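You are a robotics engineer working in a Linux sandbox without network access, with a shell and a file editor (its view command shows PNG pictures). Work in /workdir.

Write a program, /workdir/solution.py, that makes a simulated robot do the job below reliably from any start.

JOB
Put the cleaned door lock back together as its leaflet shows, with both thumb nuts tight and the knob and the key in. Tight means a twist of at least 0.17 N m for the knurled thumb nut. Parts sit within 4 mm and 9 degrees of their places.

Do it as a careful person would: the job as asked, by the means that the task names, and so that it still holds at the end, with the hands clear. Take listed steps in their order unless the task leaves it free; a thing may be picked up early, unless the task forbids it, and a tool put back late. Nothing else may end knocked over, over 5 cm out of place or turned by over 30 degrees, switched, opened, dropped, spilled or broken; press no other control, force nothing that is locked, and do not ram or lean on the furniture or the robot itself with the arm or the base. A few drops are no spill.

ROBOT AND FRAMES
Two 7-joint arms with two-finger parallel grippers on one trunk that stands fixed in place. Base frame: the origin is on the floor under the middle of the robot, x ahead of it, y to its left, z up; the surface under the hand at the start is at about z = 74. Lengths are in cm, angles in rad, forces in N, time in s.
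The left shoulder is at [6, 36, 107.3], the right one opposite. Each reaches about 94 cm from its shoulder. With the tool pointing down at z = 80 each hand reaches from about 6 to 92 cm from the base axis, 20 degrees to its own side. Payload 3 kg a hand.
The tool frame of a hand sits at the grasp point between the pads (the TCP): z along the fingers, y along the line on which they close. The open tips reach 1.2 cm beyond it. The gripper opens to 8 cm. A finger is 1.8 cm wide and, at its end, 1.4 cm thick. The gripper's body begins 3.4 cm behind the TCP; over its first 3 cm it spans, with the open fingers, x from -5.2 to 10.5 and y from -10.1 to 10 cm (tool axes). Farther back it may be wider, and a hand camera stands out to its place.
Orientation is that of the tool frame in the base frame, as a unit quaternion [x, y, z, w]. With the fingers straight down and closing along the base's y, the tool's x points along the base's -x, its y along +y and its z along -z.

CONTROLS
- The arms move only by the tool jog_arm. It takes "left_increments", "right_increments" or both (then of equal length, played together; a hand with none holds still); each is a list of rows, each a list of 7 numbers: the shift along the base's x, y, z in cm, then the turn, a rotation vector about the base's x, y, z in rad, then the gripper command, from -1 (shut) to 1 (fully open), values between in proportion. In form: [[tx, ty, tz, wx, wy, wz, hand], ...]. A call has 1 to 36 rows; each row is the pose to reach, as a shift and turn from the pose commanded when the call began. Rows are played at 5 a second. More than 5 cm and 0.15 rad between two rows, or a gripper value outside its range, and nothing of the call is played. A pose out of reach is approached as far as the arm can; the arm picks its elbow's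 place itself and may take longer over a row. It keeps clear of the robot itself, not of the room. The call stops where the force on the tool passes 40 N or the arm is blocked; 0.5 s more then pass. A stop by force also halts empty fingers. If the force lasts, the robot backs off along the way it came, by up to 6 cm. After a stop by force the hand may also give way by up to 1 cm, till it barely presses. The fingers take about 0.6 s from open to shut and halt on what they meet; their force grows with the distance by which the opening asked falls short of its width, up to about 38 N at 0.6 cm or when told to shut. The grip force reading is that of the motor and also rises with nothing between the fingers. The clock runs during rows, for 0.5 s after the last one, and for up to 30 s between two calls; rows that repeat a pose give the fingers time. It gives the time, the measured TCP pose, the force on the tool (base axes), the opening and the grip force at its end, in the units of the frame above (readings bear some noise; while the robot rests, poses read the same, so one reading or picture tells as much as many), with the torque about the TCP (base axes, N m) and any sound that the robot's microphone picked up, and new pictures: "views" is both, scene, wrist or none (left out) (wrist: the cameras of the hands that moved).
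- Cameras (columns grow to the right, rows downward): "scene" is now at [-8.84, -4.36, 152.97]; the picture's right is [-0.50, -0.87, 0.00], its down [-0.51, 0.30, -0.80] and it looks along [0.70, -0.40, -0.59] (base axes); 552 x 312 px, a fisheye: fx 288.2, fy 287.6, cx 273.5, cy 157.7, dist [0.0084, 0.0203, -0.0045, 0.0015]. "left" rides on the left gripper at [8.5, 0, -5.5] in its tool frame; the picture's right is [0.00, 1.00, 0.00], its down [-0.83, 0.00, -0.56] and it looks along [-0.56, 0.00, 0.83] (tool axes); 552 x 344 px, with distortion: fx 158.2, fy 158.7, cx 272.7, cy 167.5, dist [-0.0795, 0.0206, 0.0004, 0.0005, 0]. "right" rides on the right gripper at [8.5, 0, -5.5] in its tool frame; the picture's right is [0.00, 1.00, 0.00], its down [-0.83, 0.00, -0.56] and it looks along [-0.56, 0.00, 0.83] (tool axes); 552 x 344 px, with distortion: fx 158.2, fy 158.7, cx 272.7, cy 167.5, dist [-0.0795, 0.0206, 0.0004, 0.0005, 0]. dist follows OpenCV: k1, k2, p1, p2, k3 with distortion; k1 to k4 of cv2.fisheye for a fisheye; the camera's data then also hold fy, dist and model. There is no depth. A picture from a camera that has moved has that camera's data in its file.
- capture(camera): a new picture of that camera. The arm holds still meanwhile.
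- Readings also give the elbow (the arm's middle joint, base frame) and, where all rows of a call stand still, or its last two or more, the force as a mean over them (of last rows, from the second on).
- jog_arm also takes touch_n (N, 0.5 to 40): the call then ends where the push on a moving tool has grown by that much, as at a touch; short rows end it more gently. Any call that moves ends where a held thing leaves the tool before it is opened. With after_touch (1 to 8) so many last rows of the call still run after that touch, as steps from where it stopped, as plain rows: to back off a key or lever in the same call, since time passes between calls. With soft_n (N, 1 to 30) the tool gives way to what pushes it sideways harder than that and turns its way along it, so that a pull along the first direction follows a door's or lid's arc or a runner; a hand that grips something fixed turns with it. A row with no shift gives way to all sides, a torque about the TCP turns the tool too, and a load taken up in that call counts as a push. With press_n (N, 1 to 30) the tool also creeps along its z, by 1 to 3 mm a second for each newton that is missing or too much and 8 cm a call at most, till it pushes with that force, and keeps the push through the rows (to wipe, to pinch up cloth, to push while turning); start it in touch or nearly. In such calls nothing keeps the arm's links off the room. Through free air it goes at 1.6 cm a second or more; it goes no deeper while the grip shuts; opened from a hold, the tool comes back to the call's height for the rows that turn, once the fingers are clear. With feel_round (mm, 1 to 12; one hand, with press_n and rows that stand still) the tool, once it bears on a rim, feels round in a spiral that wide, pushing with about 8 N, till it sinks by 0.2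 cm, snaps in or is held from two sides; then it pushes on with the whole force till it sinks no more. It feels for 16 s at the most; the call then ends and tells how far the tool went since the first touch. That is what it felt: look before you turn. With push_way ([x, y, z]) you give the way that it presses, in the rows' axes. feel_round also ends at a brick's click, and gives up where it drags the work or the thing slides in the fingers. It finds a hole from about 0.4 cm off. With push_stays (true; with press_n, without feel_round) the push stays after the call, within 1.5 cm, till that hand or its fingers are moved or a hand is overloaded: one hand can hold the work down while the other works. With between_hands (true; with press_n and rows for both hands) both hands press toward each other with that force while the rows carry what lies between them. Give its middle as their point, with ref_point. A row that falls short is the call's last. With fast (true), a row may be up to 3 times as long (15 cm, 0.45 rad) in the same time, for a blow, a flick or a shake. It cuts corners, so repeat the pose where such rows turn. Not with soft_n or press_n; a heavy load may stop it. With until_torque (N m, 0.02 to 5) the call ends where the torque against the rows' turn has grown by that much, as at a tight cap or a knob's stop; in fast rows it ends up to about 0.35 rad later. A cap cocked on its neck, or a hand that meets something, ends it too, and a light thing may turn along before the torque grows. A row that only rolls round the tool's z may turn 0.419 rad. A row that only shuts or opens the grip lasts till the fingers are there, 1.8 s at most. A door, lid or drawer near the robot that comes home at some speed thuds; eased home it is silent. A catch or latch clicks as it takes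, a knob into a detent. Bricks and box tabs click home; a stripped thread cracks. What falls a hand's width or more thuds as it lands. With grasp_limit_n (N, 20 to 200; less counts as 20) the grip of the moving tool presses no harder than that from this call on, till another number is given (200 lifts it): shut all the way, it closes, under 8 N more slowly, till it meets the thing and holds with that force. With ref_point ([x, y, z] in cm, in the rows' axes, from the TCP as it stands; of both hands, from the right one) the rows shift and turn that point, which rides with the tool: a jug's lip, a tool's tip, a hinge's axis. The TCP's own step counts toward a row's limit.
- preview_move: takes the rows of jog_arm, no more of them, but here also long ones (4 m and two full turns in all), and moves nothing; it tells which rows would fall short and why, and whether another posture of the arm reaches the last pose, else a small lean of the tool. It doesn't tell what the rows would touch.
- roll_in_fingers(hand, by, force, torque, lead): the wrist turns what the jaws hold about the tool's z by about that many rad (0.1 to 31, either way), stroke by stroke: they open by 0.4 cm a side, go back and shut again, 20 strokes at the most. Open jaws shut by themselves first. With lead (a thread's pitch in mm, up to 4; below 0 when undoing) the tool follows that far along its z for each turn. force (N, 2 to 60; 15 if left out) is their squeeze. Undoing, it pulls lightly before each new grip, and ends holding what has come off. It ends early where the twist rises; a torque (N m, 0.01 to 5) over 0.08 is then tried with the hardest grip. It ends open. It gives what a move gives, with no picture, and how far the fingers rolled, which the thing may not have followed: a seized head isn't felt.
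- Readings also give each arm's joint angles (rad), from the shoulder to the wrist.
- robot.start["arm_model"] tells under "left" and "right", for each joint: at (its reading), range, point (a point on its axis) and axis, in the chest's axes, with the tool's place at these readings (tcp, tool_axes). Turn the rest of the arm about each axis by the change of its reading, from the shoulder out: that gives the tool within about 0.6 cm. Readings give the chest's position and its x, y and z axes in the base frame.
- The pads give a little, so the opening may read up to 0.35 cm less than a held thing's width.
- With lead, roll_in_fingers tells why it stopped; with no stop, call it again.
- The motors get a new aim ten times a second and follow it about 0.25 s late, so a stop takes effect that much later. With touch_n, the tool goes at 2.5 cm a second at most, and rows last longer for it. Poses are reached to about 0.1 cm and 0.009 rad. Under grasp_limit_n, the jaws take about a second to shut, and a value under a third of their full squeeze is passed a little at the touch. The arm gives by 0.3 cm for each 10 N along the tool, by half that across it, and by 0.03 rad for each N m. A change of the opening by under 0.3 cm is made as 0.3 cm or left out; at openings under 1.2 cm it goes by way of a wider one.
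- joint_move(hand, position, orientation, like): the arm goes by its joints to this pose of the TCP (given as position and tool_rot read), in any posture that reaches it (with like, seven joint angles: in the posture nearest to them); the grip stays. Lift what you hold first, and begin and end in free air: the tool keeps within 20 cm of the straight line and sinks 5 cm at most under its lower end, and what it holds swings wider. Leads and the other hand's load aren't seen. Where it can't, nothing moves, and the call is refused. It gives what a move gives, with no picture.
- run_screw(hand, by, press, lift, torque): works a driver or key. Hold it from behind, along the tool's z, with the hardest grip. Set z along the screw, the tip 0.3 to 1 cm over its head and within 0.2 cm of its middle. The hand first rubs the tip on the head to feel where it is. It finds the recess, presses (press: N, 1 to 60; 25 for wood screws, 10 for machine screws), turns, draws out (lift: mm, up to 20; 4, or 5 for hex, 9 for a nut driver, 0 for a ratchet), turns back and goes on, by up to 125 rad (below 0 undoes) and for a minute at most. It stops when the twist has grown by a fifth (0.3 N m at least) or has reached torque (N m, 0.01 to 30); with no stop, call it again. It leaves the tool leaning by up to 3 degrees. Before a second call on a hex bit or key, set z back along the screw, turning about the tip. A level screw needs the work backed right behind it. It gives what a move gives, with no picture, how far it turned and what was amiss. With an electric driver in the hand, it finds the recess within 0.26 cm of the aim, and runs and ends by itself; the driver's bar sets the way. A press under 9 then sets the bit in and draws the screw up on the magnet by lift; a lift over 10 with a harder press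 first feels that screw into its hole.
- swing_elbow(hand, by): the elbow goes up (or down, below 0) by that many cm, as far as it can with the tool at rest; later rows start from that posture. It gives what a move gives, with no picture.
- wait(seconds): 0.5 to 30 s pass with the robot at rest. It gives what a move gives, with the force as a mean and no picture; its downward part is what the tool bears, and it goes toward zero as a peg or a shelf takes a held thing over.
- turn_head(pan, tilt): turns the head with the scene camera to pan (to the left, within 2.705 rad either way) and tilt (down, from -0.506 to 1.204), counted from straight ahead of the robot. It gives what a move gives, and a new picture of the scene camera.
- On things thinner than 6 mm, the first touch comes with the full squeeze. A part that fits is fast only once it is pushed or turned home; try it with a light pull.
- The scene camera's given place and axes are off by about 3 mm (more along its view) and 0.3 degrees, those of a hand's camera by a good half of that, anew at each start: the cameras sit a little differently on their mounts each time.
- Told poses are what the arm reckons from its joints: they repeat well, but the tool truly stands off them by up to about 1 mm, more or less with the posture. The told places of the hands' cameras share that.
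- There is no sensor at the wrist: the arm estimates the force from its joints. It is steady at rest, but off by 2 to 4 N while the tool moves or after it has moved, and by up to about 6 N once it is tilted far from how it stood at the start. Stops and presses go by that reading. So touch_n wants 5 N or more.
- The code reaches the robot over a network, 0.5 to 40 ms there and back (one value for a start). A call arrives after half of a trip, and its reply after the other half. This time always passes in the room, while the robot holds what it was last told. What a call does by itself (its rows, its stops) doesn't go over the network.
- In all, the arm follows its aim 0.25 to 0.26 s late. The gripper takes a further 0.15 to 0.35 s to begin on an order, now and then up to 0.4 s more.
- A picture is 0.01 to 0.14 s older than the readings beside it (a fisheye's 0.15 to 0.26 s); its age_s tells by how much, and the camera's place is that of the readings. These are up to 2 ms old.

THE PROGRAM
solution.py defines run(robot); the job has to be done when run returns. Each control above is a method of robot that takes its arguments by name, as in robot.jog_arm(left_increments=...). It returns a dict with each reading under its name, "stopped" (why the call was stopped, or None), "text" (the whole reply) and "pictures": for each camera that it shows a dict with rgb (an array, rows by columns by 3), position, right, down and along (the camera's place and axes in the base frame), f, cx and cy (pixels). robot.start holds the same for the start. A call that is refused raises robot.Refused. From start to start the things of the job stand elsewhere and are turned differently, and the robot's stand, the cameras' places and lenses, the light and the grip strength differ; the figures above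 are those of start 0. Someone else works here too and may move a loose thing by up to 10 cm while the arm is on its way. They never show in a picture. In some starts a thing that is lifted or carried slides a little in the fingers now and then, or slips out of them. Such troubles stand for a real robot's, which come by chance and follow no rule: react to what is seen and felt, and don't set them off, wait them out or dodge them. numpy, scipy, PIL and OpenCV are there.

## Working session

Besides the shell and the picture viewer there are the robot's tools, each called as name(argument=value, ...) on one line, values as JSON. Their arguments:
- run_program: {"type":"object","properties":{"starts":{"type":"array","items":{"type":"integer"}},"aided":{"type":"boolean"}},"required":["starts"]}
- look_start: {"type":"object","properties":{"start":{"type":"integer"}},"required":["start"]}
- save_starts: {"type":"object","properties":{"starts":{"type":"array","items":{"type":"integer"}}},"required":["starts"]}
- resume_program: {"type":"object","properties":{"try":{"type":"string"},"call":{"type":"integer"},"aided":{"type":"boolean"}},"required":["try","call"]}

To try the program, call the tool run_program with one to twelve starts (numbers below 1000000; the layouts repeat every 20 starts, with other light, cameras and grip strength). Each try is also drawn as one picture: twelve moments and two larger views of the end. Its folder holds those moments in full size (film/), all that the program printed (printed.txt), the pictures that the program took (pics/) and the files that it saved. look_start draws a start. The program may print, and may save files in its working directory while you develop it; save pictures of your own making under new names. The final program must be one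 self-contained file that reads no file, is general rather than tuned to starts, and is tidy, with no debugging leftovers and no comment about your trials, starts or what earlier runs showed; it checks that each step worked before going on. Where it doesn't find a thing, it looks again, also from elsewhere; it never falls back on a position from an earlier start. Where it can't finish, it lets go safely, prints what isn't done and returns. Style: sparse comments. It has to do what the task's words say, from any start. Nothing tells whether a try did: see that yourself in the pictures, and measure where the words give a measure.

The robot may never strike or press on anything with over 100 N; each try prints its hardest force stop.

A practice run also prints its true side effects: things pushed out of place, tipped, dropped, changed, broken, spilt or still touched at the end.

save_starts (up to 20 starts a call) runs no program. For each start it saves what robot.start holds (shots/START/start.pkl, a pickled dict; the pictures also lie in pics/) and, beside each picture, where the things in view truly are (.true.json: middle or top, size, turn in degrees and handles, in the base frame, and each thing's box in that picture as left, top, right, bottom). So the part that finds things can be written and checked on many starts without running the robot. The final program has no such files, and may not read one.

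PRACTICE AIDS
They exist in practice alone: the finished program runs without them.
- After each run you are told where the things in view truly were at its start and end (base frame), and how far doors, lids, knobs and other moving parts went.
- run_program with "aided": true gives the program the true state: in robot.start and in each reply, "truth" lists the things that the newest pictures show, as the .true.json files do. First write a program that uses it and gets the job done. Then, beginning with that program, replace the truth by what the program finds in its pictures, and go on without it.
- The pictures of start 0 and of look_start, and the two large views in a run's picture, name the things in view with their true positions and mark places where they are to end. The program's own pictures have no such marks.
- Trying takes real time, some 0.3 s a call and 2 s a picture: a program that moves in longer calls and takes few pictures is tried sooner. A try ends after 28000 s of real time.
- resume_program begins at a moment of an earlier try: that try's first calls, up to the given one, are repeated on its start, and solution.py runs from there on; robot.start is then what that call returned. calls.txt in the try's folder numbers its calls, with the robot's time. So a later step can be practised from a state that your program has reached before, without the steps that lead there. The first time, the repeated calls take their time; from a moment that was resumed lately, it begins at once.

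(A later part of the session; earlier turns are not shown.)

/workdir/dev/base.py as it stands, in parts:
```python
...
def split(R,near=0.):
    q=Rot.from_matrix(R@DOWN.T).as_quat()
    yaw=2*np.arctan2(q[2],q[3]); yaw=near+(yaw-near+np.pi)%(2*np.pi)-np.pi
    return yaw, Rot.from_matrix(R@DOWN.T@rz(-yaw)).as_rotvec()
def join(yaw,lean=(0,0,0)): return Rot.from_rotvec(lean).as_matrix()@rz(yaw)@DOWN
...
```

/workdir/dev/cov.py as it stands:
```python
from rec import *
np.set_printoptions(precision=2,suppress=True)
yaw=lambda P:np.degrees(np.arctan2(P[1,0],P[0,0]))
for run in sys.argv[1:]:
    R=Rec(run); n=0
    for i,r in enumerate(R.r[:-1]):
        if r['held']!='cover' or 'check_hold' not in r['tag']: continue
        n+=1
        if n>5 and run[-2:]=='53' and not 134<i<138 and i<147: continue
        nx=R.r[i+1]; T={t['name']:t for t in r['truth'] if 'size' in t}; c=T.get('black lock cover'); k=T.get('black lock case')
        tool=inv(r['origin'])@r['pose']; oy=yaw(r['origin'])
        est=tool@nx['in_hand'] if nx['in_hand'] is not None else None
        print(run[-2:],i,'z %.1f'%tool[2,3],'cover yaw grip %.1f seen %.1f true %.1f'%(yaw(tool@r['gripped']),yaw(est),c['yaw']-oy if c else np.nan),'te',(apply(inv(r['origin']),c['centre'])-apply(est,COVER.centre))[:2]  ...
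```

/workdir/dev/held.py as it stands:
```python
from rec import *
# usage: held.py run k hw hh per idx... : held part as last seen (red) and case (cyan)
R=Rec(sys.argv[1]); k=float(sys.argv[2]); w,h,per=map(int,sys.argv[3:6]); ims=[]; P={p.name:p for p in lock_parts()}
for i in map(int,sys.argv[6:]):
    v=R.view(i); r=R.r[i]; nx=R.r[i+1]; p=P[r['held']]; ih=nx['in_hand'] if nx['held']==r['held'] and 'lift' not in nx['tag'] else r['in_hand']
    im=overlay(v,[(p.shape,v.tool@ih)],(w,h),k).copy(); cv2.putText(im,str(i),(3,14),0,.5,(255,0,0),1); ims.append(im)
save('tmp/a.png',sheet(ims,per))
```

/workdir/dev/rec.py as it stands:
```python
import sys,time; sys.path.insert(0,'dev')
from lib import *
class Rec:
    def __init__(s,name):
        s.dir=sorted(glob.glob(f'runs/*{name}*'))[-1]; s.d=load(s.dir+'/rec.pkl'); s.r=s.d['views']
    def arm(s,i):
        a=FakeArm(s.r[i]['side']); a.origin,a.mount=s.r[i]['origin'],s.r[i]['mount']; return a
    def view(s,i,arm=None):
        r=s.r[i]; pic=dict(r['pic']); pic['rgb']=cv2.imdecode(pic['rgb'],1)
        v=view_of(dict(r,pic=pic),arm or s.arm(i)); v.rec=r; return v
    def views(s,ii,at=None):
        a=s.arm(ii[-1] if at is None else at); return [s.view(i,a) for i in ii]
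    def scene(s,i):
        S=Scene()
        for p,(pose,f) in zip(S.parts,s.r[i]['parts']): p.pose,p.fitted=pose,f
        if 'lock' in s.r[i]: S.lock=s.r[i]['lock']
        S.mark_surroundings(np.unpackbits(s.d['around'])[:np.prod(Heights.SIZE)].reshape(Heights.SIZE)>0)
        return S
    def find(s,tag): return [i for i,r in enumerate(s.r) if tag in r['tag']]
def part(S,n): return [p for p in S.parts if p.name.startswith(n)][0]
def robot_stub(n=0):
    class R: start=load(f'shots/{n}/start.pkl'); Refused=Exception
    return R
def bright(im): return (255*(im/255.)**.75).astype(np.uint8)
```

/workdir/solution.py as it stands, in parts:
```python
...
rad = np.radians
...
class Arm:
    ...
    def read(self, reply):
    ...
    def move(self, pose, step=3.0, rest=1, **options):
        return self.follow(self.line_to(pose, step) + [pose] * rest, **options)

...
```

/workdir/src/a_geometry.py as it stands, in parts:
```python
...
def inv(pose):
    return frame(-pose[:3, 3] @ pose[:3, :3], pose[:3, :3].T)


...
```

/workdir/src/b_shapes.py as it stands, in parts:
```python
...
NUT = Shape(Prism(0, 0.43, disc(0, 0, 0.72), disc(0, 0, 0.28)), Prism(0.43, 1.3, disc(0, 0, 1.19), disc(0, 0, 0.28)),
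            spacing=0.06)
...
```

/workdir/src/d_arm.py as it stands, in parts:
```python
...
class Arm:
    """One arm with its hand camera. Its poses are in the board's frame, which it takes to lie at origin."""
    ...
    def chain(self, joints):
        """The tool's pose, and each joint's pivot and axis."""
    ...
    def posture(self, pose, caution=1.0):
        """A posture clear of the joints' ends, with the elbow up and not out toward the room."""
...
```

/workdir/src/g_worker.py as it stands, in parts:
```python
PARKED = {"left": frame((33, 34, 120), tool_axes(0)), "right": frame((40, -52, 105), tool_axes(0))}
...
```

View /workdir/tmp/a.png

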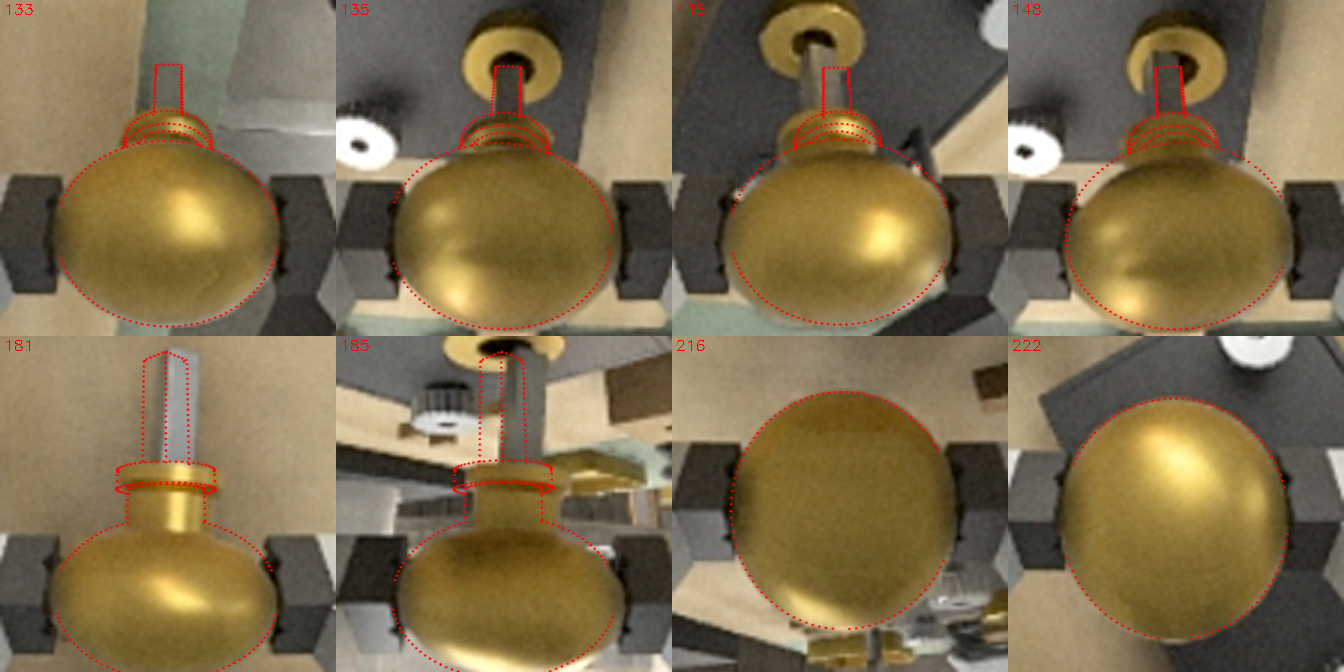

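```bash
cd /workdir
cat > dev/x_nut.py <<'E'
import numpy as np
def run(robot):
    def truth():
        T=[t for t in robot.capture(camera='right')['truth'] if 'size' in t]
        n=min((t for t in T if 'nut' in t['name']),key=lambda t:-t['centre'][2])
        return 'nut',n['yaw'],n['centre'],[(t['name'][-5:],t['yaw'],t['centre'][:2]) for t in T if t['name'][-5:] in('cover',)]
    print(truth())
    for tq in (.12,.15,.18,.21,.25,.3,.35):
        r=robot.roll_in_fingers(hand='right',by=3,torque=tq,lead=1.0)
        print(tq,' '.join(l for l in r['text'].split('\n') if l.startswith(('fingers','strokes','stopped','sound','right_ft'))),truth())
E
cp dev/x_nut.py solution.py; sed -n 405,412p runs/015_start57/calls.txt | cut -c1-200
```

```text
405 717.7 s jog_arm
406 718.7 s jog_arm
407 720.5 s jog_arm
408 781.0 s roll_in_fingers
409 842.6 s roll_in_fingers
410 867.5 s roll_in_fingers
411 868.8 s jog_arm
412 869.9 s jog_arm
```

resume_program(try="015_start57", call=409, aided=true)

```text
start 57: the program ran to its end; ended at 1006 s after 15 calls; force stops 0; side effects: none; picture: runs/016_start57/film.png
truly, at the start (base frame, cm): brass latch bolt middle [36.3, 12.4, 75.7], turned -149.0 degrees; brass follower middle [28.8, -9.2, 75.7], turned -167.0 degrees; coil spring middle [59.3, -14.1, 75.5], turned 71.0 degrees; blued dead bolt middle [34.2, -1.0, 75.7], turned 12.0 degrees; brass lever middle [42.0, -21.5, 76.1], turned -90.0 degrees; copper lever middle [36.0, -21.5, 76.1], turned -90.0 degrees; black lock cover middle [54.5, 11.5, 76.6], turned -90.0 degrees; brass door knob middle [57.0, -24.7, 78.1], turned 116.0 degrees; old door key middle [51.2, -29.1, 78.3], turned -90.0 degrees; knurled thumb nut middle [35.4, -14.3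, 75.5], turned -18.0 degrees; knurled thumb nut middle [27.3, 4.4, 75.2], turned 88.0 degrees; folded grey t-shirt middle [55.6, -46.3, 77.1], turned -89.0 degrees; teal t-shirt middle [59.3, 36.3, 77.9], its own corners (two of the hem, then the upper outer ends) [[62.0, 32.1, 74.5], [58.3, 36.1, 74.5], [62.1, 47.7, 74.5], [62.9, 39.3, 74.5]], the middle of its top edge [61.4, 39.5, 80.2], 16% lying open; folded grey t-shirt middle [55.4, -47.1, 75.0], turned -91.0 degrees; white wash basket middle [58.5, 37.5, 77.7], turned -90.0 degrees; black lock case middle [48.0, -6.5, 76.4], turned -90.0 degrees
truly, at the end (base frame, cm): brass latch bolt middle [50.5, -4.4, 76.1], turned -89.0 degrees; brass follower middle [50.5, -9.1, 76.1], turned 90.0 degrees; coil spring middle [50.6, -12.3, 75.9], turned -89.0 degrees; blued dead bolt middle [46.4, -3.3, 76.1], turned -89.0 degrees; brass lever middle [46.4, -5.7, 75.9], turned -89.0 degrees; copper lever middle [46.4, -5.7, 76.3], turned -89.0 degrees; black lock cover middle [48.1, -7.0, 77.7], turned -89.0 degrees; brass door knob middle [57.0, -24.7, 78.1], turned 116.0 degrees; old door key middle [51.2, -29.1, 78.3], turned -90.0 degrees; knurled thumb nut middle [48.7, -1.9, 77.9], turned 96.0 degrees; knurled thumb nut middle [27.3, 4.4, 75.2], turned 88.0 degrees; black lock case middle [48.1, -7.0, 76.4], turned -89.0 degrees; pale plywood board middle [45.0, -6.5, 75.9], turned -90.0 degrees; door lock leaflet middle [78.5, -9.3, 87.3], turned -85.0 degrees; teal t-shirt middle [59.3, 36.3, 77.9], its own corners (two of the hem, then the upper outer ends) [[62.0, 32.1, 74.5], [58.3, 36.1, 74.5], [62.1, 47.7, 74.5], [62.9, 39.3, 74.5]], the middle of its top edge [61.4, 39.5, 80.2], 16% lying open; white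 wash basket middle [58.5, 37.5, 77.7], turned -90.0 degrees
('nut', -84.0, [48.6, -1.7, 78.0], [('cover', -88.0, [48.1, -6.8])])
0.12 right_ft_torque: [-0.02, 0.0, 0.02] fingers rolled: 2.164 strokes: 4 stopped: the twist at the wrist rose to the torque asked for ('nut', 105.0, [48.6, -1.7, 77.9], [('cover', -88.0, [48.1, -6.8])])
0.15 right_ft_torque: [-0.09, 0.13, 0.05] fingers rolled: 0.035 strokes: 2 stopped: the twist at the wrist rose to the torque asked for ('nut', 103.0, [48.6, -1.8, 77.9], [('cover', -88.0, [48.1, -6.8])])
0.18 right_ft_torque: [-0.02, 0.35, 0.01] fingers rolled: 0.035 strokes: 2 stopped: the twist at the wrist rose to the torque asked for ('nut', 100.0, [48.6, -1.8, 77.9], [('cover', -88.0, [48.1, -6.8])])
0.21 right_ft_torque: [0.15, 0.18, 0.02] fingers rolled: 1.065 strokes: 4 stopped: the twist at the wrist rose to the torque asked for ('nut', 98.0, [48.6, -1.8, 77.9], [('cover', -88.0, [48.1, -6.8])])
0.25 right_ft_torque: [-0.14, 0.17, 0.0] fingers rolled: 3.002 strokes: 2 ('nut', 97.0, [48.7, -1.8, 77.9], [('cover', -89.0, [48.1, -6.8])])
0.3 right_ft_torque: [-0.04, 0.2, -0.04] fingers rolled: 3.002 strokes: 4 ('nut', 97.0, [48.6, -1.9, 77.9], [('cover', -89.0, [48.1, -6.9])])
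0.35 right_ft_torque: [0.0, 0.24, -0.1] fingers rolled: 3.002 strokes: 3 ('nut', 96.0, [48.7, -1.9, 77.9], [('cover', -89.0, [48.1, -7.0])])
```

```bash
cd /workdir; for s in 41 45 48 51 53 57; do grep -m1 -o "grip dead.* F [0-9.]*" runs/015_start$s/log.txt; done; cat > dev/x_nut.py <<'E'
import numpy as np
def run(robot):
    def truth():
        T=[t for t in robot.capture(camera='right')['truth'] if 'size' in t]
        n=min((t for t in T if 'nut' in t['name']),key=lambda t:-t['centre'][2])
        return n['yaw'],[t['yaw'] for t in T if t['name'][-5:] in('cover',)]
    r=robot.roll_in_fingers(hand='right',by=30,torque=.15,lead=1.0); print(r['stopped'],truth())
    g=r['right_width']/4-1
    def step(a,g,n=3,**k): return robot.jog_arm(right_increments=[[0,0,0,0,0,-a,g]]*n,**k)
    f=lambda v:' '.join('%d'%round(100*x) for x in v)+' | mean %.3f sd %.3f'%(np.mean(v),np.std(v))
    for _ in range(3): step(-.4,g,1)
    print('open',f([step(.03,g)['right_ft_torque'][2] for _ in range(20)]))
    print('wait',f([robot.wait(seconds=.5)['right_ft_torque'][2] for _ in range(6)]))
    r=step(0,-1); print(r['right_width'],r['right_grasp_force'],r['right_ft_torque'],truth())
    for _ in range(4): print('shut',f([step(.03,-1)['right_ft_torque'][2] for _ in range(10)]),truth())
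    print('wait',f([robot.wait(seconds=1)['right_ft_torque'][2] for _ in range(8)]))
    r=step(0,g); print(r['right_ft_torque'])
    print('open',f([step(.03,g)['right_ft_torque'][2] for _ in range(12)]),truth())
E
cp dev/x_nut.py solution.py
```

```text
grip dead bolt v19 0.66 w 3.37/3.3 F 36.0
grip dead bolt v34 0.73 w 2.56/2.56 F 33.2
grip dead bolt v19 0.72 w 2.57/2.56 F 27.9
grip dead bolt v19 0.78 w 2.57/2.56 F 44.8
grip dead bolt v19 0.78 w 2.59/2.56 F 31.4
grip dead bolt v19 0.69 w 2.57/2.56 F 41.0
```

resume_program(try="015_start57", call=409, aided=true)

```text
start 57: the program ran to its end; ended at 973 s after 99 calls; force stops 0; side effects: none; picture: runs/017_start57/film.png
truly, at the start (base frame, cm): brass latch bolt middle [36.3, 12.4, 75.7], turned -149.0 degrees; brass follower middle [28.8, -9.2, 75.7], turned -167.0 degrees; coil spring middle [59.3, -14.1, 75.5], turned 71.0 degrees; blued dead bolt middle [34.2, -1.0, 75.7], turned 12.0 degrees; brass lever middle [42.0, -21.5, 76.1], turned -90.0 degrees; copper lever middle [36.0, -21.5, 76.1], turned -90.0 degrees; black lock cover middle [54.5, 11.5, 76.6], turned -90.0 degrees; brass door knob middle [57.0, -24.7, 78.1], turned 116.0 degrees; old door key middle [51.2, -29.1, 78.3], turned -90.0 degrees; knurled thumb nut middle [35.4, -14.3, 75.5], turned -18.0 degrees; knurled thumb nut middle [27.3, 4.4, 75.2], turned 88.0 degrees; folded grey t-shirt middle [55.6, -46.3, 77.1], turned -89.0 degrees; teal t-shirt middle [59.3, 36.3, 77.9], its own corners (two of the hem, then the upper outer ends) [[62.0, 32.1, 74.5], [58.3, 36.1, 74.5], [62.1, 47.7, 74.5], [62.9, 39.3, 74.5]], the middle of its top edge [61.4, 39.5, 80.2], 16% lying open; folded grey t-shirt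 middle [55.4, -47.1, 75.0], turned -91.0 degrees; white wash basket middle [58.5, 37.5, 77.7], turned -90.0 degrees; black lock case middle [48.0, -6.5, 76.4], turned -90.0 degrees
truly, at the end (base frame, cm): brass latch bolt middle [48.3, -4.8, 76.1], turned -134.0 degrees; blued dead bolt middle [46.2, -1.2, 76.1], turned -134.0 degrees; black lock cover middle [44.7, -5.0, 77.7], turned -134.0 degrees; brass door knob middle [57.0, -24.7, 78.1], turned 116.0 degrees; knurled thumb nut middle [48.7, -1.9, 77.9], turned 42.0 degrees; knurled thumb nut middle [27.3, 4.4, 75.2], turned 88.0 degrees; black lock case middle [44.7, -5.0, 76.4], turned -134.0 degrees; pale plywood board middle [45.0, -6.5, 75.9], turned -90.0 degrees; door lock leaflet middle [78.5, -9.3, 87.3], turned -85.0 degrees; teal t-shirt middle [59.3, 36.3, 77.9], its own corners (two of the hem, then the upper outer ends) [[62.0, 32.1, 74.5], [58.3, 36.1, 74.5], [62.1, 47.7, 74.5], [62.9, 39.3, 74.5]], the middle of its top edge [61.4, 39.5, 80.2], 16% lying open; white wash basket middle [58.5, 37.5, 77.7], turned -90.0 degrees; scrap tray middle [34.9, -43.3, 75.1], turned -90.0 degrees
the twist at the wrist rose to the torque asked for (101.0, [-88.0])
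open -18 -17 -4 6 5 13 9 10 6 -12 -10 -3 -3 -2 0 -4 -2 0 -8 8 | mean -0.013 sd 0.085
wait 9 9 9 9 9 8 | mean 0.088 sd 0.004
2.27 41.3 [0.16, 0.26, 0.12] (101.0, [-88.0])
shut 17 18 38 20 23 25 31 6 13 9 | mean 0.200 sd 0.093 (92.0, [-90.0])
shut 14 18 17 18 20 16 10 17 2 28 | mean 0.160 sd 0.064 (76.0, [-104.0])
shut 23 -2 5 2 10 17 28 8 10 11 | mean 0.112 sd 0.087 (59.0, [-119.0])
shut 13 18 5 26 33 19 25 18 19 22 | mean 0.198 sd 0.072 (43.0, [-134.0])
wait 9 13 13 12 12 8 13 18 | mean 0.122 sd 0.028
[0.0, 0.23, 0.06]
open 11 6 9 -6 -5 -9 -4 5 -10 -10 -9 -13 | mean -0.029 sd 0.080 (42.0, [-134.0])
```

```bash
cd /workdir; cat > dev/x_nut.py <<'E'
import numpy as np
def run(robot):
    def truth():
        T=[t for t in robot.capture(camera='right')['truth'] if 'size' in t]
        n=min((t for t in T if 'nut' in t['name']),key=lambda t:-t['centre'][2])
        c=[t for t in T if t['name'][-5:] in('cover',)][0]
        return n['yaw']-c['yaw'],c['yaw'],c['centre'][:2]
    r=robot.roll_in_fingers(hand='right',by=30,torque=.15,lead=1.0); print(r['stopped'],truth())
    g=r['right_width']/4-1
    def step(a,g,n=2,z=0,**k):
        r=robot.jog_arm(right_increments=[[0,0,z,0,0,-a,g]]*n,**k)
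        if r['stopped'] or 'sound' in r['text']: print(r['stopped'],[l for l in r['text'].split('\n') if 'sound' in l])
        return r
    f=lambda v:' '.join('%d'%round(100*x) for x in v)+' | mean %.3f'%(np.mean(v))
    for lim in (21,28,200):
        for _ in range(3): r=step(-.4,g,1)
        r=step(0,-1,5,grasp_limit_n=lim); z=r['right_position'][2]; print('LIMIT',lim,r['right_width'],r['right_grasp_force'],r['right_contact_force'])
        r=step(0,-1,2,-.35); print(r['right_contact_force'])
        for _ in range(4):
            rs=[step(.05,-1) for _ in range(5)]
            print(f([r['right_ft_torque'][2] for r in rs]),truth(),'dz %.2f'%(rs[-1]['right_position'][2]-z),'Fz %.1f'%np.mean([r['right_contact_force'][2] for r in rs]))
        step(0,-1,2,.35); step(0,g,4)
E
cp dev/x_nut.py solution.py
```

```text
(no output)
```

resume_program(try="015_start57", call=409, aided=true)

```text
start 57: the program ran to its end; ended at 948 s after 95 calls; force stops 0; side effects: none; picture: runs/018_start57/film.png
truly, at the start (base frame, cm): brass latch bolt middle [36.3, 12.4, 75.7], turned -149.0 degrees; brass follower middle [28.8, -9.2, 75.7], turned -167.0 degrees; coil spring middle [59.3, -14.1, 75.5], turned 71.0 degrees; blued dead bolt middle [34.2, -1.0, 75.7], turned 12.0 degrees; brass lever middle [42.0, -21.5, 76.1], turned -90.0 degrees; copper lever middle [36.0, -21.5, 76.1], turned -90.0 degrees; black lock cover middle [54.5, 11.5, 76.6], turned -90.0 degrees; brass door knob middle [57.0, -24.7, 78.1], turned 116.0 degrees; old door key middle [51.2, -29.1, 78.3], turned -90.0 degrees; knurled thumb nut middle [35.4, -14.3, 75.5], turned -18.0 degrees; knurled thumb nut middle [27.3, 4.4, 75.2], turned 88.0 degrees; folded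 grey t-shirt middle [55.6, -46.3, 77.1], turned -89.0 degrees; teal t-shirt middle [59.3, 36.3, 77.9], its own corners (two of the hem, then the upper outer ends) [[62.0, 32.1, 74.5], [58.3, 36.1, 74.5], [62.1, 47.7, 74.5], [62.9, 39.3, 74.5]], the middle of its top edge [61.4, 39.5, 80.2], 16% lying open; folded grey t-shirt middle [55.4, -47.1, 75.0], turned -91.0 degrees; white wash basket middle [58.5, 37.5, 77.7], turned -90.0 degrees; black lock case middle [48.0, -6.5, 76.4], turned -90.0 degrees
truly, at the end (base frame, cm): brass latch bolt middle [50.2, -4.2, 76.1], turned -92.0 degrees; blued dead bolt middle [46.2, -2.9, 76.1], turned -93.0 degrees; black lock cover middle [47.6, -6.8, 77.7], turned -92.0 degrees; brass door knob middle [57.0, -24.7, 78.1], turned 116.0 degrees; old door key middle [51.2, -29.1, 78.3], turned -90.0 degrees; knurled thumb nut middle [48.5, -1.8, 77.9], turned 84.0 degrees; knurled thumb nut middle [27.3, 4.4, 75.2], turned 88.0 degrees; black lock case middle [47.6, -6.7, 76.4], turned -92.0 degrees; pale plywood board middle [45.0, -6.5, 75.9], turned -90.0 degrees; door lock leaflet middle [78.5, -9.3, 87.3], turned -85.0 degrees; teal t-shirt middle [59.3, 36.3, 77.9], its own corners (two of the hem, then the upper outer ends) [[62.0, 32.1, 74.5], [58.3, 36.1, 74.5], [62.1, 47.7, 74.5], [62.9, 39.3, 74.5]], the middle of its top edge [61.4, 39.5, 80.2], 16% lying open; white wash basket middle [58.5, 37.5, 77.7], turned -90.0 degrees; scrap tray middle [34.9, -43.3, 75.1], turned -90.0 degrees
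the twist at the wrist rose to the torque asked for (189.0, -88.0, [48.1, -6.8])
LIMIT 21 2.32 20.0 [0.7, 0.1, -1.7]
[-1.3, -1.8, 5.0]
1 7 -15 16 25 | mean 0.068 (189.0, -88.0, [48.1, -6.8]) dz -0.13 Fz 6.6
13 15 6 11 8 | mean 0.106 (189.0, -88.0, [48.1, -6.8]) dz -0.15 Fz 4.6
-2 6 3 18 21 | mean 0.092 (189.0, -88.0, [48.1, -6.8]) dz -0.12 Fz 4.8
18 3 3 -5 2 | mean 0.042 (188.0, -88.0, [48.1, -6.8]) dz -0.14 Fz 3.6
LIMIT 28 2.3 26.5 [0.9, 3.9, 0.0]
[-1.7, -0.3, 7.4]
29 17 21 10 4 | mean 0.162 (188.0, -88.0, [48.0, -6.8]) dz -0.12 Fz 6.5
3 -6 25 33 39 | mean 0.188 (185.0, -88.0, [48.0, -6.8]) dz -0.19 Fz 4.4
29 8 2 9 11 | mean 0.118 (184.0, -88.0, [48.0, -6.8]) dz -0.19 Fz 4.4
7 15 2 11 16 | mean 0.102 (185.0, -89.0, [48.0, -6.8]) dz -0.19 Fz 4.3
LIMIT 200 2.27 41.0 [0.0, 0.3, -0.2]
[-2.4, -2.4, 9.0]
4 12 25 34 33 | mean 0.216 (182.0, -89.0, [48.0, -6.8]) dz -0.05 Fz 6.0
45 35 23 31 28 | mean 0.324 (178.0, -89.0, [48.0, -6.8]) dz -0.12 Fz 5.6
24 9 8 11 7 | mean 0.118 (177.0, -89.0, [48.0, -6.8]) dz -0.19 Fz 5.1
11 21 45 33 36 | mean 0.292 (176.0, -92.0, [47.7, -6.8]) dz -0.21 Fz 3.9
```

```bash
cd /workdir; cat > dev/x_nut.py <<'E'
import numpy as np
from scipy.spatial.transform import Rotation as Ro
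def run(robot):
    def truth():
        T=[t for t in robot.capture(camera='right')['truth'] if 'size' in t]
        n=min((t for t in T if 'nut' in t['name']),key=lambda t:-t['centre'][2])
        c=[t for t in T if t['name'][-5:] in('cover',)][0]
        return (n['yaw']-c['yaw'])%360,c['yaw'],c['centre'][:2]
    r=robot.roll_in_fingers(hand='right',by=30,torque=.12,lead=1.0); print(r['stopped'],truth(),r['right_joint angles'][6])
    g=r['right_width']/4-1
    def jog(rows,**k):
        r=robot.jog_arm(right_increments=rows,**k)
        if r['stopped'] or 'sound' in r['text'] or 'reach' in r['text']: print(r['stopped'],[l[:100] for l in r['text'].split('\n') if 'sound' in l or 'reach' in l])
        return r
    def spin(a,per,g,**k):
        n=int(np.ceil(abs(a)/per)); return jog([[0,0,0,0,0,-a*(i+1)/n,g] for i in range(n)],**k)
    def hold(g,n=5,z=0,**k): return jog([[0,0,z,0,0,0,g]]*n,**k)
    def loosen(): hold(-1,grasp_limit_n=200); spin(-.55,.1,-1); hold(g); spin(-1.25,.4,g)
    q=r['right_joint angles'][6]; spin(-1.,.4,g)
    for name,per,z,k in (('slow',.05,0,{}),('mid',.15,0,{}),('fast',.41,0,{}),('fast press',.41,-.3,{})):
        hold(-1,grasp_limit_n=22); r=hold(-1,2,z); r2=spin(1.8,per,-1,**k); hold(g); hold(g,2,-z); print(name,r['right_grasp_force'],truth()); loosen(); print(' loose',truth())
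    # widths round the nut
    w=[]
    for i in range(12): w.append(hold(-1,4,grasp_limit_n=22)['right_width']); hold(g,3); spin(.07,.4,g)
    print(w); spin(-.84,.4,g)
    # pressing on top
    for op,per in ((1.5,.1),(1.5,.41)):
        hold(g,3,1.6); hold(op/4-1); r=jog([[0,0,-.1*i,0,0,0,op/4-1] for i in range(1,12)],touch_n=8); z0=r['right_position'][2]
        r=hold(op/4-1,8,press_n=28); print(r['right_contact_force'],r['right_position'][2]-z0)
        r=spin(1.8,per,op/4-1,press_n=28); print('top',per,r['right_contact_force'],r['right_ft_torque'],truth())
        hold(op/4-1,3,1.5); spin(-1.8,.4,g); break
E
cp dev/x_nut.py solution.py
```

```text
(no output)
```

resume_program(try="015_start57", call=409, aided=true)

```text
start 57: the program ran to its end; ended at 1005 s after 92 calls; force stops 0; side effects: none; picture: runs/019_start57/film.png
truly, at the start (base frame, cm): brass latch bolt middle [36.3, 12.4, 75.7], turned -149.0 degrees; brass follower middle [28.8, -9.2, 75.7], turned -167.0 degrees; coil spring middle [59.3, -14.1, 75.5], turned 71.0 degrees; blued dead bolt middle [34.2, -1.0, 75.7], turned 12.0 degrees; brass lever middle [42.0, -21.5, 76.1], turned -90.0 degrees; copper lever middle [36.0, -21.5, 76.1], turned -90.0 degrees; black lock cover middle [54.5, 11.5, 76.6], turned -90.0 degrees; brass door knob middle [57.0, -24.7, 78.1], turned 116.0 degrees; old door key middle [51.2, -29.1, 78.3], turned -90.0 degrees; knurled thumb nut middle [35.4, -14.3, 75.5], turned -18.0 degrees; knurled thumb nut middle [27.3, 4.4, 75.2], turned 88.0 degrees; folded grey t-shirt middle [55.6, -46.3, 77.1], turned -89.0 degrees; teal t-shirt middle [59.3, 36.3, 77.9], its own corners (two of the hem, then the upper outer ends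) [[62.0, 32.1, 74.5], [58.3, 36.1, 74.5], [62.1, 47.7, 74.5], [62.9, 39.3, 74.5]], the middle of its top edge [61.4, 39.5, 80.2], 16% lying open; folded grey t-shirt middle [55.4, -47.1, 75.0], turned -91.0 degrees; white wash basket middle [58.5, 37.5, 77.7], turned -90.0 degrees; black lock case middle [48.0, -6.5, 76.4], turned -90.0 degrees
truly, at the end (base frame, cm): brass latch bolt middle [50.5, -4.0, 76.1], turned -89.0 degrees; blued dead bolt middle [46.4, -2.9, 76.1], turned -89.0 degrees; black lock cover middle [48.1, -6.6, 77.7], turned -89.0 degrees; brass door knob middle [57.0, -24.7, 78.1], turned 116.0 degrees; old door key middle [51.3, -29.1, 78.3], turned -90.0 degrees; knurled thumb nut middle [48.7, -1.5, 77.9], turned 84.0 degrees; knurled thumb nut middle [27.3, 4.4, 75.2], turned 88.0 degrees; black lock case middle [48.1, -6.5, 76.4], turned -89.0 degrees; pale plywood board middle [45.0, -6.5, 75.9], turned -90.0 degrees; door lock leaflet middle [78.5, -9.3, 87.3], turned -85.0 degrees; teal t-shirt middle [59.3, 36.3, 77.9], its own corners (two of the hem, then the upper outer ends) [[62.0, 32.1, 74.5], [58.3, 36.1, 74.5], [62.1, 47.7, 74.5], [62.9, 39.3, 74.5]], the middle of its top edge [61.4, 39.5, 80.2], 16% lying open; white wash basket middle [58.5, 37.5, 77.7], turned -90.0 degrees; scrap tray middle [34.9, -43.3, 75.1], turned -90.0 degrees
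the twist at the wrist rose to the torque asked for (193.0, -88.0, [48.1, -6.8]) 1.075
slow 19.7 (187.0, -88.0, [48.1, -6.8])
 loose (210.0, -88.0, [48.1, -6.8])
mid 19.8 (187.0, -88.0, [48.1, -6.8])
 loose (210.0, -88.0, [48.1, -6.8])
fast 20.3 (186.0, -89.0, [48.1, -6.8])
 loose (211.0, -89.0, [48.1, -6.8])
fast press 19.4 (187.0, -89.0, [48.1, -6.8])
 loose (211.0, -89.0, [48.1, -6.8])
[2.32, 2.32, 2.27, 2.27, 2.3, 2.32, 2.35, 2.32, 2.32, 2.3, 2.27, 2.3]
stopped in row 10 (right hand): the force on the tool changed by as much as was asked; the commanded pose now lies on the row's line, as far along as the tool got []
[-6.7, -6.0, 28.7] -0.010000000000005116
top 0.1 [0.7, -11.6, 30.4] [-0.19, 0.66, 0.2] (173.0, -89.0, [48.1, -6.6])
```

```bash
cd /workdir; cat > dev/x_nut.py <<'E'
import numpy as np
def run(robot):
    def truth():
        T=[t for t in robot.capture(camera='right')['truth'] if 'size' in t]
        n=min((t for t in T if 'nut' in t['name']),key=lambda t:-t['centre'][2])
        c=[t for t in T if t['name'][-5:] in('cover',)][0]
        return (n['yaw']-c['yaw'])%360,c['yaw'],c['centre'][:2]
    r=robot.roll_in_fingers(hand='right',by=30,torque=.12,lead=1.0); print(r['stopped'],truth(),r['right_position'])
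    g=r['right_width']/4-1
    def jog(rows,**k):
        r=robot.jog_arm(right_increments=rows,**k)
        if r['stopped'] and 'as much' not in r['stopped'] or 'sound' in r['text'] or 'reach' in r['text']: print(r['stopped'],[l[:100] for l in r['text'].split('\n') if 'sound' in l or 'reach' in l])
        return r
    def spin(a,per,g,**k):
        n=int(np.ceil(abs(a)/per)); return jog([[0,0,0,0,0,-a*(i+1)/n,g] for i in range(n)],**k)
    def hold(g,n=5,z=0,**k): return jog([[0,0,z,0,0,0,g]]*n,**k)
    f=lambda v:' '.join('%d'%round(100*x) for x in v)+' | mean %.3f'%(np.mean(v))
    hold(g,3,1.6)
    for op,P in ((1.5,12),(1.5,18),(1.5,24),(1.5,30),(1.95,30)):
        o=op/4-1; spin(-2.4,.4,o); base=[spin(.15,.15,o)['right_ft_torque'][2] for _ in range(8)]
        r=jog([[0,0,-.1*i,0,0,0,o] for i in range(1,14)],touch_n=8); z0=r['right_position'][2]
        r=hold(o,6,press_n=P); rs=[spin(.15,.08,o,press_n=P) for _ in range(8)]
        print(op,P,'z',z0,rs[-1]['right_position'][2],'F',rs[-1]['right_contact_force'],'base',f(base),'on',f([r['right_ft_torque'][2] for r in rs]))
        jog([[0,0,.4*i,0,0,0,o] for i in range(1,5)]); print('   ',truth())
E
cp dev/x_nut.py solution.py
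```

```text
(no output)
```

resume_program(try="015_start57", call=409, aided=true)

```text
start 57: the program ran to its end; ended at 974 s after 108 calls; force stops 1, the hardest at 44 N; side effects: none; picture: runs/020_start57/film.png
truly, at the start (base frame, cm): brass latch bolt middle [36.3, 12.4, 75.7], turned -149.0 degrees; brass follower middle [28.8, -9.2, 75.7], turned -167.0 degrees; coil spring middle [59.3, -14.1, 75.5], turned 71.0 degrees; blued dead bolt middle [34.2, -1.0, 75.7], turned 12.0 degrees; brass lever middle [42.0, -21.5, 76.1], turned -90.0 degrees; copper lever middle [36.0, -21.5, 76.1], turned -90.0 degrees; black lock cover middle [54.5, 11.5, 76.6], turned -90.0 degrees; brass door knob middle [57.0, -24.7, 78.1], turned 116.0 degrees; old door key middle [51.2, -29.1, 78.3], turned -90.0 degrees; knurled thumb nut middle [35.4, -14.3, 75.5], turned -18.0 degrees; knurled thumb nut middle [27.3, 4.4, 75.2], turned 88.0 degrees; folded grey t-shirt middle [55.6, -46.3, 77.1], turned -89.0 degrees; teal t-shirt middle [59.3, 36.3, 77.9], its own corners (two of the hem, then the upper outer ends) [[62.0, 32.1, 74.5], [58.3, 36.1, 74.5], [62.1, 47.7, 74.5], [62.9, 39.3, 74.5]], the middle of its top edge [61.4, 39.5, 80.2], 16% lying open; folded grey t-shirt middle [55.4, -47.1, 75.0], turned -91.0 degrees; white wash basket middle [58.5, 37.5, 77.7], turned -90.0 degrees; black lock case middle [48.0, -6.5, 76.4], turned -90.0 degrees
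truly, at the end (base frame, cm): brass latch bolt middle [50.7, -3.8, 76.1], turned -89.0 degrees; blued dead bolt middle [46.6, -2.6, 76.1], turned -90.0 degrees; black lock cover middle [48.3, -6.4, 77.7], turned -89.0 degrees; brass door knob middle [57.0, -24.6, 78.1], turned 116.0 degrees; old door key middle [51.3, -29.0, 78.3], turned -90.0 degrees; knurled thumb nut middle [48.9, -1.3, 77.9], turned 81.0 degrees; knurled thumb nut middle [27.3, 4.4, 75.2], turned 88.0 degrees; black lock case middle [48.3, -6.4, 76.4], turned -89.0 degrees; pale plywood board middle [45.1, -6.4, 75.9], turned -90.0 degrees; door lock leaflet middle [78.5, -9.3, 87.3], turned -85.0 degrees; teal t-shirt middle [59.3, 36.3, 77.9], its own corners (two of the hem, then the upper outer ends) [[62.0, 32.1, 74.5], [58.3, 36.1, 74.5], [62.1, 47.7, 74.5], [62.9, 39.3, 74.5]], the middle of its top edge [61.4, 39.5, 80.2], 16% lying open; white wash basket middle [58.5, 37.5, 77.7], turned -90.0 degrees; scrap tray middle [34.9, -43.3, 75.1], turned -90.0 degrees
the twist at the wrist rose to the torque asked for (193.0, -88.0, [48.1, -6.8]) [48.61, -1.7, 78.78]
1.5 12 z 79.82 79.84 F [2.5, -3.9, 13.4] base 7 1 -1 0 12 1 0 -1 | mean 0.024 on -2 4 5 1 -2 -5 -3 10 | mean 0.010
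    (185.0, -88.0, [48.1, -6.8])
1.5 18 z 79.85 79.83 F [0.3, -5.9, 19.7] base 9 3 -6 -4 -1 -8 -5 11 | mean -0.001 on 8 4 16 -7 9 2 0 3 | mean 0.044
    (180.0, -88.0, [48.1, -6.7])
1.5 24 z 79.84 79.84 F [0.1, -5.6, 24.2] base -1 -5 12 -2 -8 1 4 -2 | mean -0.001 on 15 10 22 22 18 1 15 11 | mean 0.142
    (175.0, -89.0, [48.1, -6.6])
1.5 30 z 79.85 79.83 F [-4.5, -5.9, 30.6] base -1 -4 5 -8 1 -3 3 5 | mean -0.002 on 8 36 24 22 26 9 14 22 | mean 0.201
    (170.0, -89.0, [48.2, -6.5])
stopped in row 2 (right hand): the force on the tool passed its limit at 44 N (the readings are from after the stop); the commanded pose is now the measured one []
1.95 30 z 79.82 79.81 F [4.8, -4.5, 26.9] base 1 15 8 -4 2 -10 7 10 | mean 0.036 on 11 14 7 20 -2 -2 3 -5 | mean 0.058
    (170.0, -89.0, [48.3, -6.4])
```

```bash
cd /workdir; python - <<'E'
s=open('dev/x_nut.py').read()
s=s[:s.index("    for op,P in")]+'''    for op,d in ((1.5,.4),(1.5,.6),(1.5,.8),(1.0,.8)):
        o=op/4-1; spin(-2.7,.4,o); base=[spin(.15,.15,o)['right_ft_torque'][2] for _ in range(8)]
        r=jog([[0,0,-.1*i,0,0,0,o] for i in range(1,14)],touch_n=6); z0=r['right_position'][2]; f0=r['right_contact_force'][2]
        r=jog([[0,0,-d*i/4,0,0,0,o] for i in range(1,5)]); rs=[spin(.15,.15,o) for _ in range(10)]
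        print(op,d,'z',z0,rs[-1]['right_position'][2],'F',f0,r['right_contact_force'],rs[-1]['right_contact_force'],'base',f(base),'on',f([r['right_ft_torque'][2] for r in rs]))
        jog([[0,0,.4*i,0,0,0,o] for i in range(1,6)]); r=jog([[0,0,0,0,0,0,g]]*3); print('   ',truth())
        r=jog([[0,0,80.4-r['right_position'][2],0,0,0,o]]*2)
    hold(g); spin(-1.5,.4,g); jog([[0,0,-.4*i,0,0,0,g] for i in range(1,5)])
    for lim in (28,200):
        hold(-1,grasp_limit_n=lim); hold(-1,2,-.3); rs=[spin(-.07,.07,-1) for _ in range(8)]; print('undo',lim,f([r['right_ft_torque'][2] for r in rs]),truth()); hold(g); hold(g,2,.3); spin(.56,.4,g)
'''
open('dev/x_nut.py','w').write(s)
E
cp dev/x_nut.py solution.py
```

```text
(no output)
```

resume_program(try="015_start57", call=409, aided=true)

```text
start 57: the program ran to its end; ended at 993 s after 134 calls; force stops 0; side effects: none; picture: runs/021_start57/film.png
truly, at the start (base frame, cm): brass latch bolt middle [36.3, 12.4, 75.7], turned -149.0 degrees; brass follower middle [28.8, -9.2, 75.7], turned -167.0 degrees; coil spring middle [59.3, -14.1, 75.5], turned 71.0 degrees; blued dead bolt middle [34.2, -1.0, 75.7], turned 12.0 degrees; brass lever middle [42.0, -21.5, 76.1], turned -90.0 degrees; copper lever middle [36.0, -21.5, 76.1], turned -90.0 degrees; black lock cover middle [54.5, 11.5, 76.6], turned -90.0 degrees; brass door knob middle [57.0, -24.7, 78.1], turned 116.0 degrees; old door key middle [51.2, -29.1, 78.3], turned -90.0 degrees; knurled thumb nut middle [35.4, -14.3, 75.5], turned -18.0 degrees; knurled thumb nut middle [27.3, 4.4, 75.2], turned 88.0 degrees; folded grey t-shirt middle [55.6, -46.3, 77.1], turned -89.0 degrees; teal t-shirt middle [59.3, 36.3, 77.9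], its own corners (two of the hem, then the upper outer ends) [[62.0, 32.1, 74.5], [58.3, 36.1, 74.5], [62.1, 47.7, 74.5], [62.9, 39.3, 74.5]], the middle of its top edge [61.4, 39.5, 80.2], 16% lying open; folded grey t-shirt middle [55.4, -47.1, 75.0], turned -91.0 degrees; white wash basket middle [58.5, 37.5, 77.7], turned -90.0 degrees; black lock case middle [48.0, -6.5, 76.4], turned -90.0 degrees
truly, at the end (base frame, cm): blued dead bolt middle [46.5, -2.9, 76.1], turned -89.0 degrees; black lock cover middle [48.1, -6.7, 77.7], turned -89.0 degrees; brass door knob middle [57.0, -24.7, 78.1], turned 116.0 degrees; old door key middle [51.3, -29.1, 78.3], turned -90.0 degrees; knurled thumb nut middle [48.8, -1.6, 77.9], turned 98.0 degrees; knurled thumb nut middle [27.3, 4.4, 75.2], turned 88.0 degrees; black lock case middle [48.2, -6.6, 76.4], turned -89.0 degrees; pale plywood board middle [45.0, -6.5, 75.9], turned -90.0 degrees; door lock leaflet middle [78.5, -9.3, 87.3], turned -85.0 degrees; teal t-shirt middle [59.3, 36.3, 77.9], its own corners (two of the hem, then the upper outer ends) [[62.0, 32.1, 74.5], [58.3, 36.1, 74.5], [62.1, 47.7, 74.5], [62.9, 39.3, 74.5]], the middle of its top edge [61.4, 39.5, 80.2], 16% lying open; white wash basket middle [58.5, 37.5, 77.7], turned -90.0 degrees; scrap tray middle [34.9, -43.3, 75.1], turned -90.0 degrees
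the twist at the wrist rose to the torque asked for (193.0, -88.0, [48.1, -6.8]) [48.61, -1.7, 78.78]
1.5 0.4 z 79.85 79.81 F 0.0 [-0.3, -2.7, 9.1] [2.8, -3.2, 9.6] base 10 11 0 8 12 5 -4 5 | mean 0.059 on -1 -8 -2 -7 -3 7 4 -15 -1 0 | mean -0.026
    (192.0, -88.0, [48.1, -6.8])
1.5 0.6 z 79.84 79.85 F 1.1 [-3.8, -3.4, 14.9] [3.3, -4.6, 13.1] base 0 -5 -8 -19 -1 -6 5 -17 | mean -0.064 on 8 18 6 19 8 -1 6 4 13 -7 | mean 0.074
    (182.0, -88.0, [48.0, -6.7])
1.5 0.8 z 79.85 79.82 F 0.5 [-4.1, -5.9, 18.7] [1.3, -3.6, 16.2] base -7 3 -12 -5 -13 0 8 -7 | mean -0.041 on 16 11 16 17 23 -5 -9 -4 -11 10 | mean 0.064
    (176.0, -88.0, [48.1, -6.7])
1.0 0.8 z 79.84 79.86 F -0.2 [-5.0, -3.9, 18.1] [3.8, -5.5, 16.7] base -3 -6 -3 -8 -3 -3 -9 7 | mean -0.035 on -3 5 15 4 0 16 10 10 31 25 | mean 0.113
    (173.0, -88.0, [48.0, -6.5])
undo 28 -7 1 -2 -22 -19 -16 -9 -13 | mean -0.109 (174.0, -89.0, [48.1, -6.6])
undo 200 -13 -11 -18 -36 -43 -32 -32 -13 | mean -0.247 (187.0, -89.0, [48.1, -6.7])
```

```bash
cd /workdir
cat > dev/arms.py <<'E'
from rec import *
R=Rec(sys.argv[1]); rob=robot_stub(13); np.set_printoptions(precision=1,suppress=True)
for i,r in enumerate(R.r):
    if r['side']=='left' and 'calib' not in r['tag']:
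        a=Arm(rob,'left'); T,p,ax=a.chain(r['joints']); print(i,r['n'],r['tag'][-12:],np.round(r['joints'],2),'elbow',p[3],'wrist',p[5],'tcp',T[:3,3],'toolx',T[:3,0],'z',T[:3,2])
a=Arm(rob,'left'); q=a.posture(inv(a.origin)@PARKED['left']); print(np.round(q,2),a.chain(q)[1][[3,5]]); print(a.limits.T, a.pivots)
E
python dev/arms.py 015_start53;  python dev/arms.py 015_start45 | head -2; ls runs/015_start53/film | head -20; sed -n 340,352p runs/015_start53/calls.txt | tr '\n' ';'
```

```text
94 343 /grip [ 1.1  0.6 -0.6  2.3  0.2  0.5  1.8] elbow [ 20.9  18.6 130.5] wrist [44.  17.6 98.8] tcp [51.6 20.5 77.8] toolx [-0.  -1.  -0.3] z [-0.   0.3 -1. ]
98 371 /grip [ 1.2  0.6 -0.7  2.4  0.3  0.4  1.8] elbow [ 19.2  16.7 130. ] wrist [41.9 17.2 97.9] tcp [51.4 20.5 77.8] toolx [-0.1 -1.  -0.3] z [ 0.1  0.3 -1. ]
102 399 /grip [ 0.5  0.5 -0.   2.2 -0.6  0.7 -0.6] elbow [ 25.9  26.5 131.3] wrist [47.2 17.6 99.6] tcp [51.6 20.3 77.7] toolx [-0.   0.9  0.4] z [-0.1  0.4 -0.9]
103 404 t/check_hold [ 0.5  0.5 -0.1  2.2 -0.6  0.7 -0.6] elbow [ 26.1  26.7 131.3] wrist [47.2 18.6 99.2] tcp [51.7 21.2 77.3] toolx [-0.   0.9  0.4] z [-0.   0.4 -0.9]
[ 0.1 -0.9  0.   2.5  0.   1.6  0.1] [[-14.2  37.5 132.9]
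 [ 24.2  34.7 140.7]]
[[-2.9 -1.7 -2.9  0.1 -2.9 -0.6 -3.6]
 [ 2.9  1.7  2.9  3.   2.9  3.1  2.1]] [[  6.   36.  107.3]
 [  6.   36.  107.3]
 [ 17.3  32.9 136.6]
 [ 24.5  30.2 133.6]
 [ 59.9  16.8 123. ]
 [ 59.9  16.8 123. ]
 [ 68.1  13.7 112.3]]
87 313 /grip [ 0.8  1.   0.4  1.5 -0.6  0.3 -2.9] elbow [ 25.1  11.8 118.1] wrist [ 33.  -17.9  93.8] tcp [ 34.8 -33.8  77.9] toolx [ 0.2 -0.9  0.4] z [ 0.1 -0.4 -0.9]
88 318 t/check_hold [ 0.8  1.   0.4  1.5 -0.6  0.3 -3. ] elbow [ 24.8  11.3 117.3] wrist [ 33.  -18.8  93.4] tcp [ 35.1 -34.6  77.5] toolx [ 0.2 -0.9  0.4] z [ 0.1 -0.4 -0.9]
00_0s.png
01_50s.png
02_116s.png
03_152s.png
04_218s.png
05_305s.png
06_430s.png
07_598s.png
08_821s.png
09_959s.png
10_1168s.png
11_1362s.png
340 602.6 s jog_arm;341 604.4 s jog_arm;342 607.5 s jog_arm;343 607.5 s capture;344 608.5 s jog_arm;345 610.5 s jog_arm;346 611.8 s jog_arm;347 613.7 s jog_arm;348 615.2 s jog_arm;349 618.3 s joint_move;350 619.2 s jog_arm;351 621.1 s joint_move;352 622.1 s jog_arm;
```

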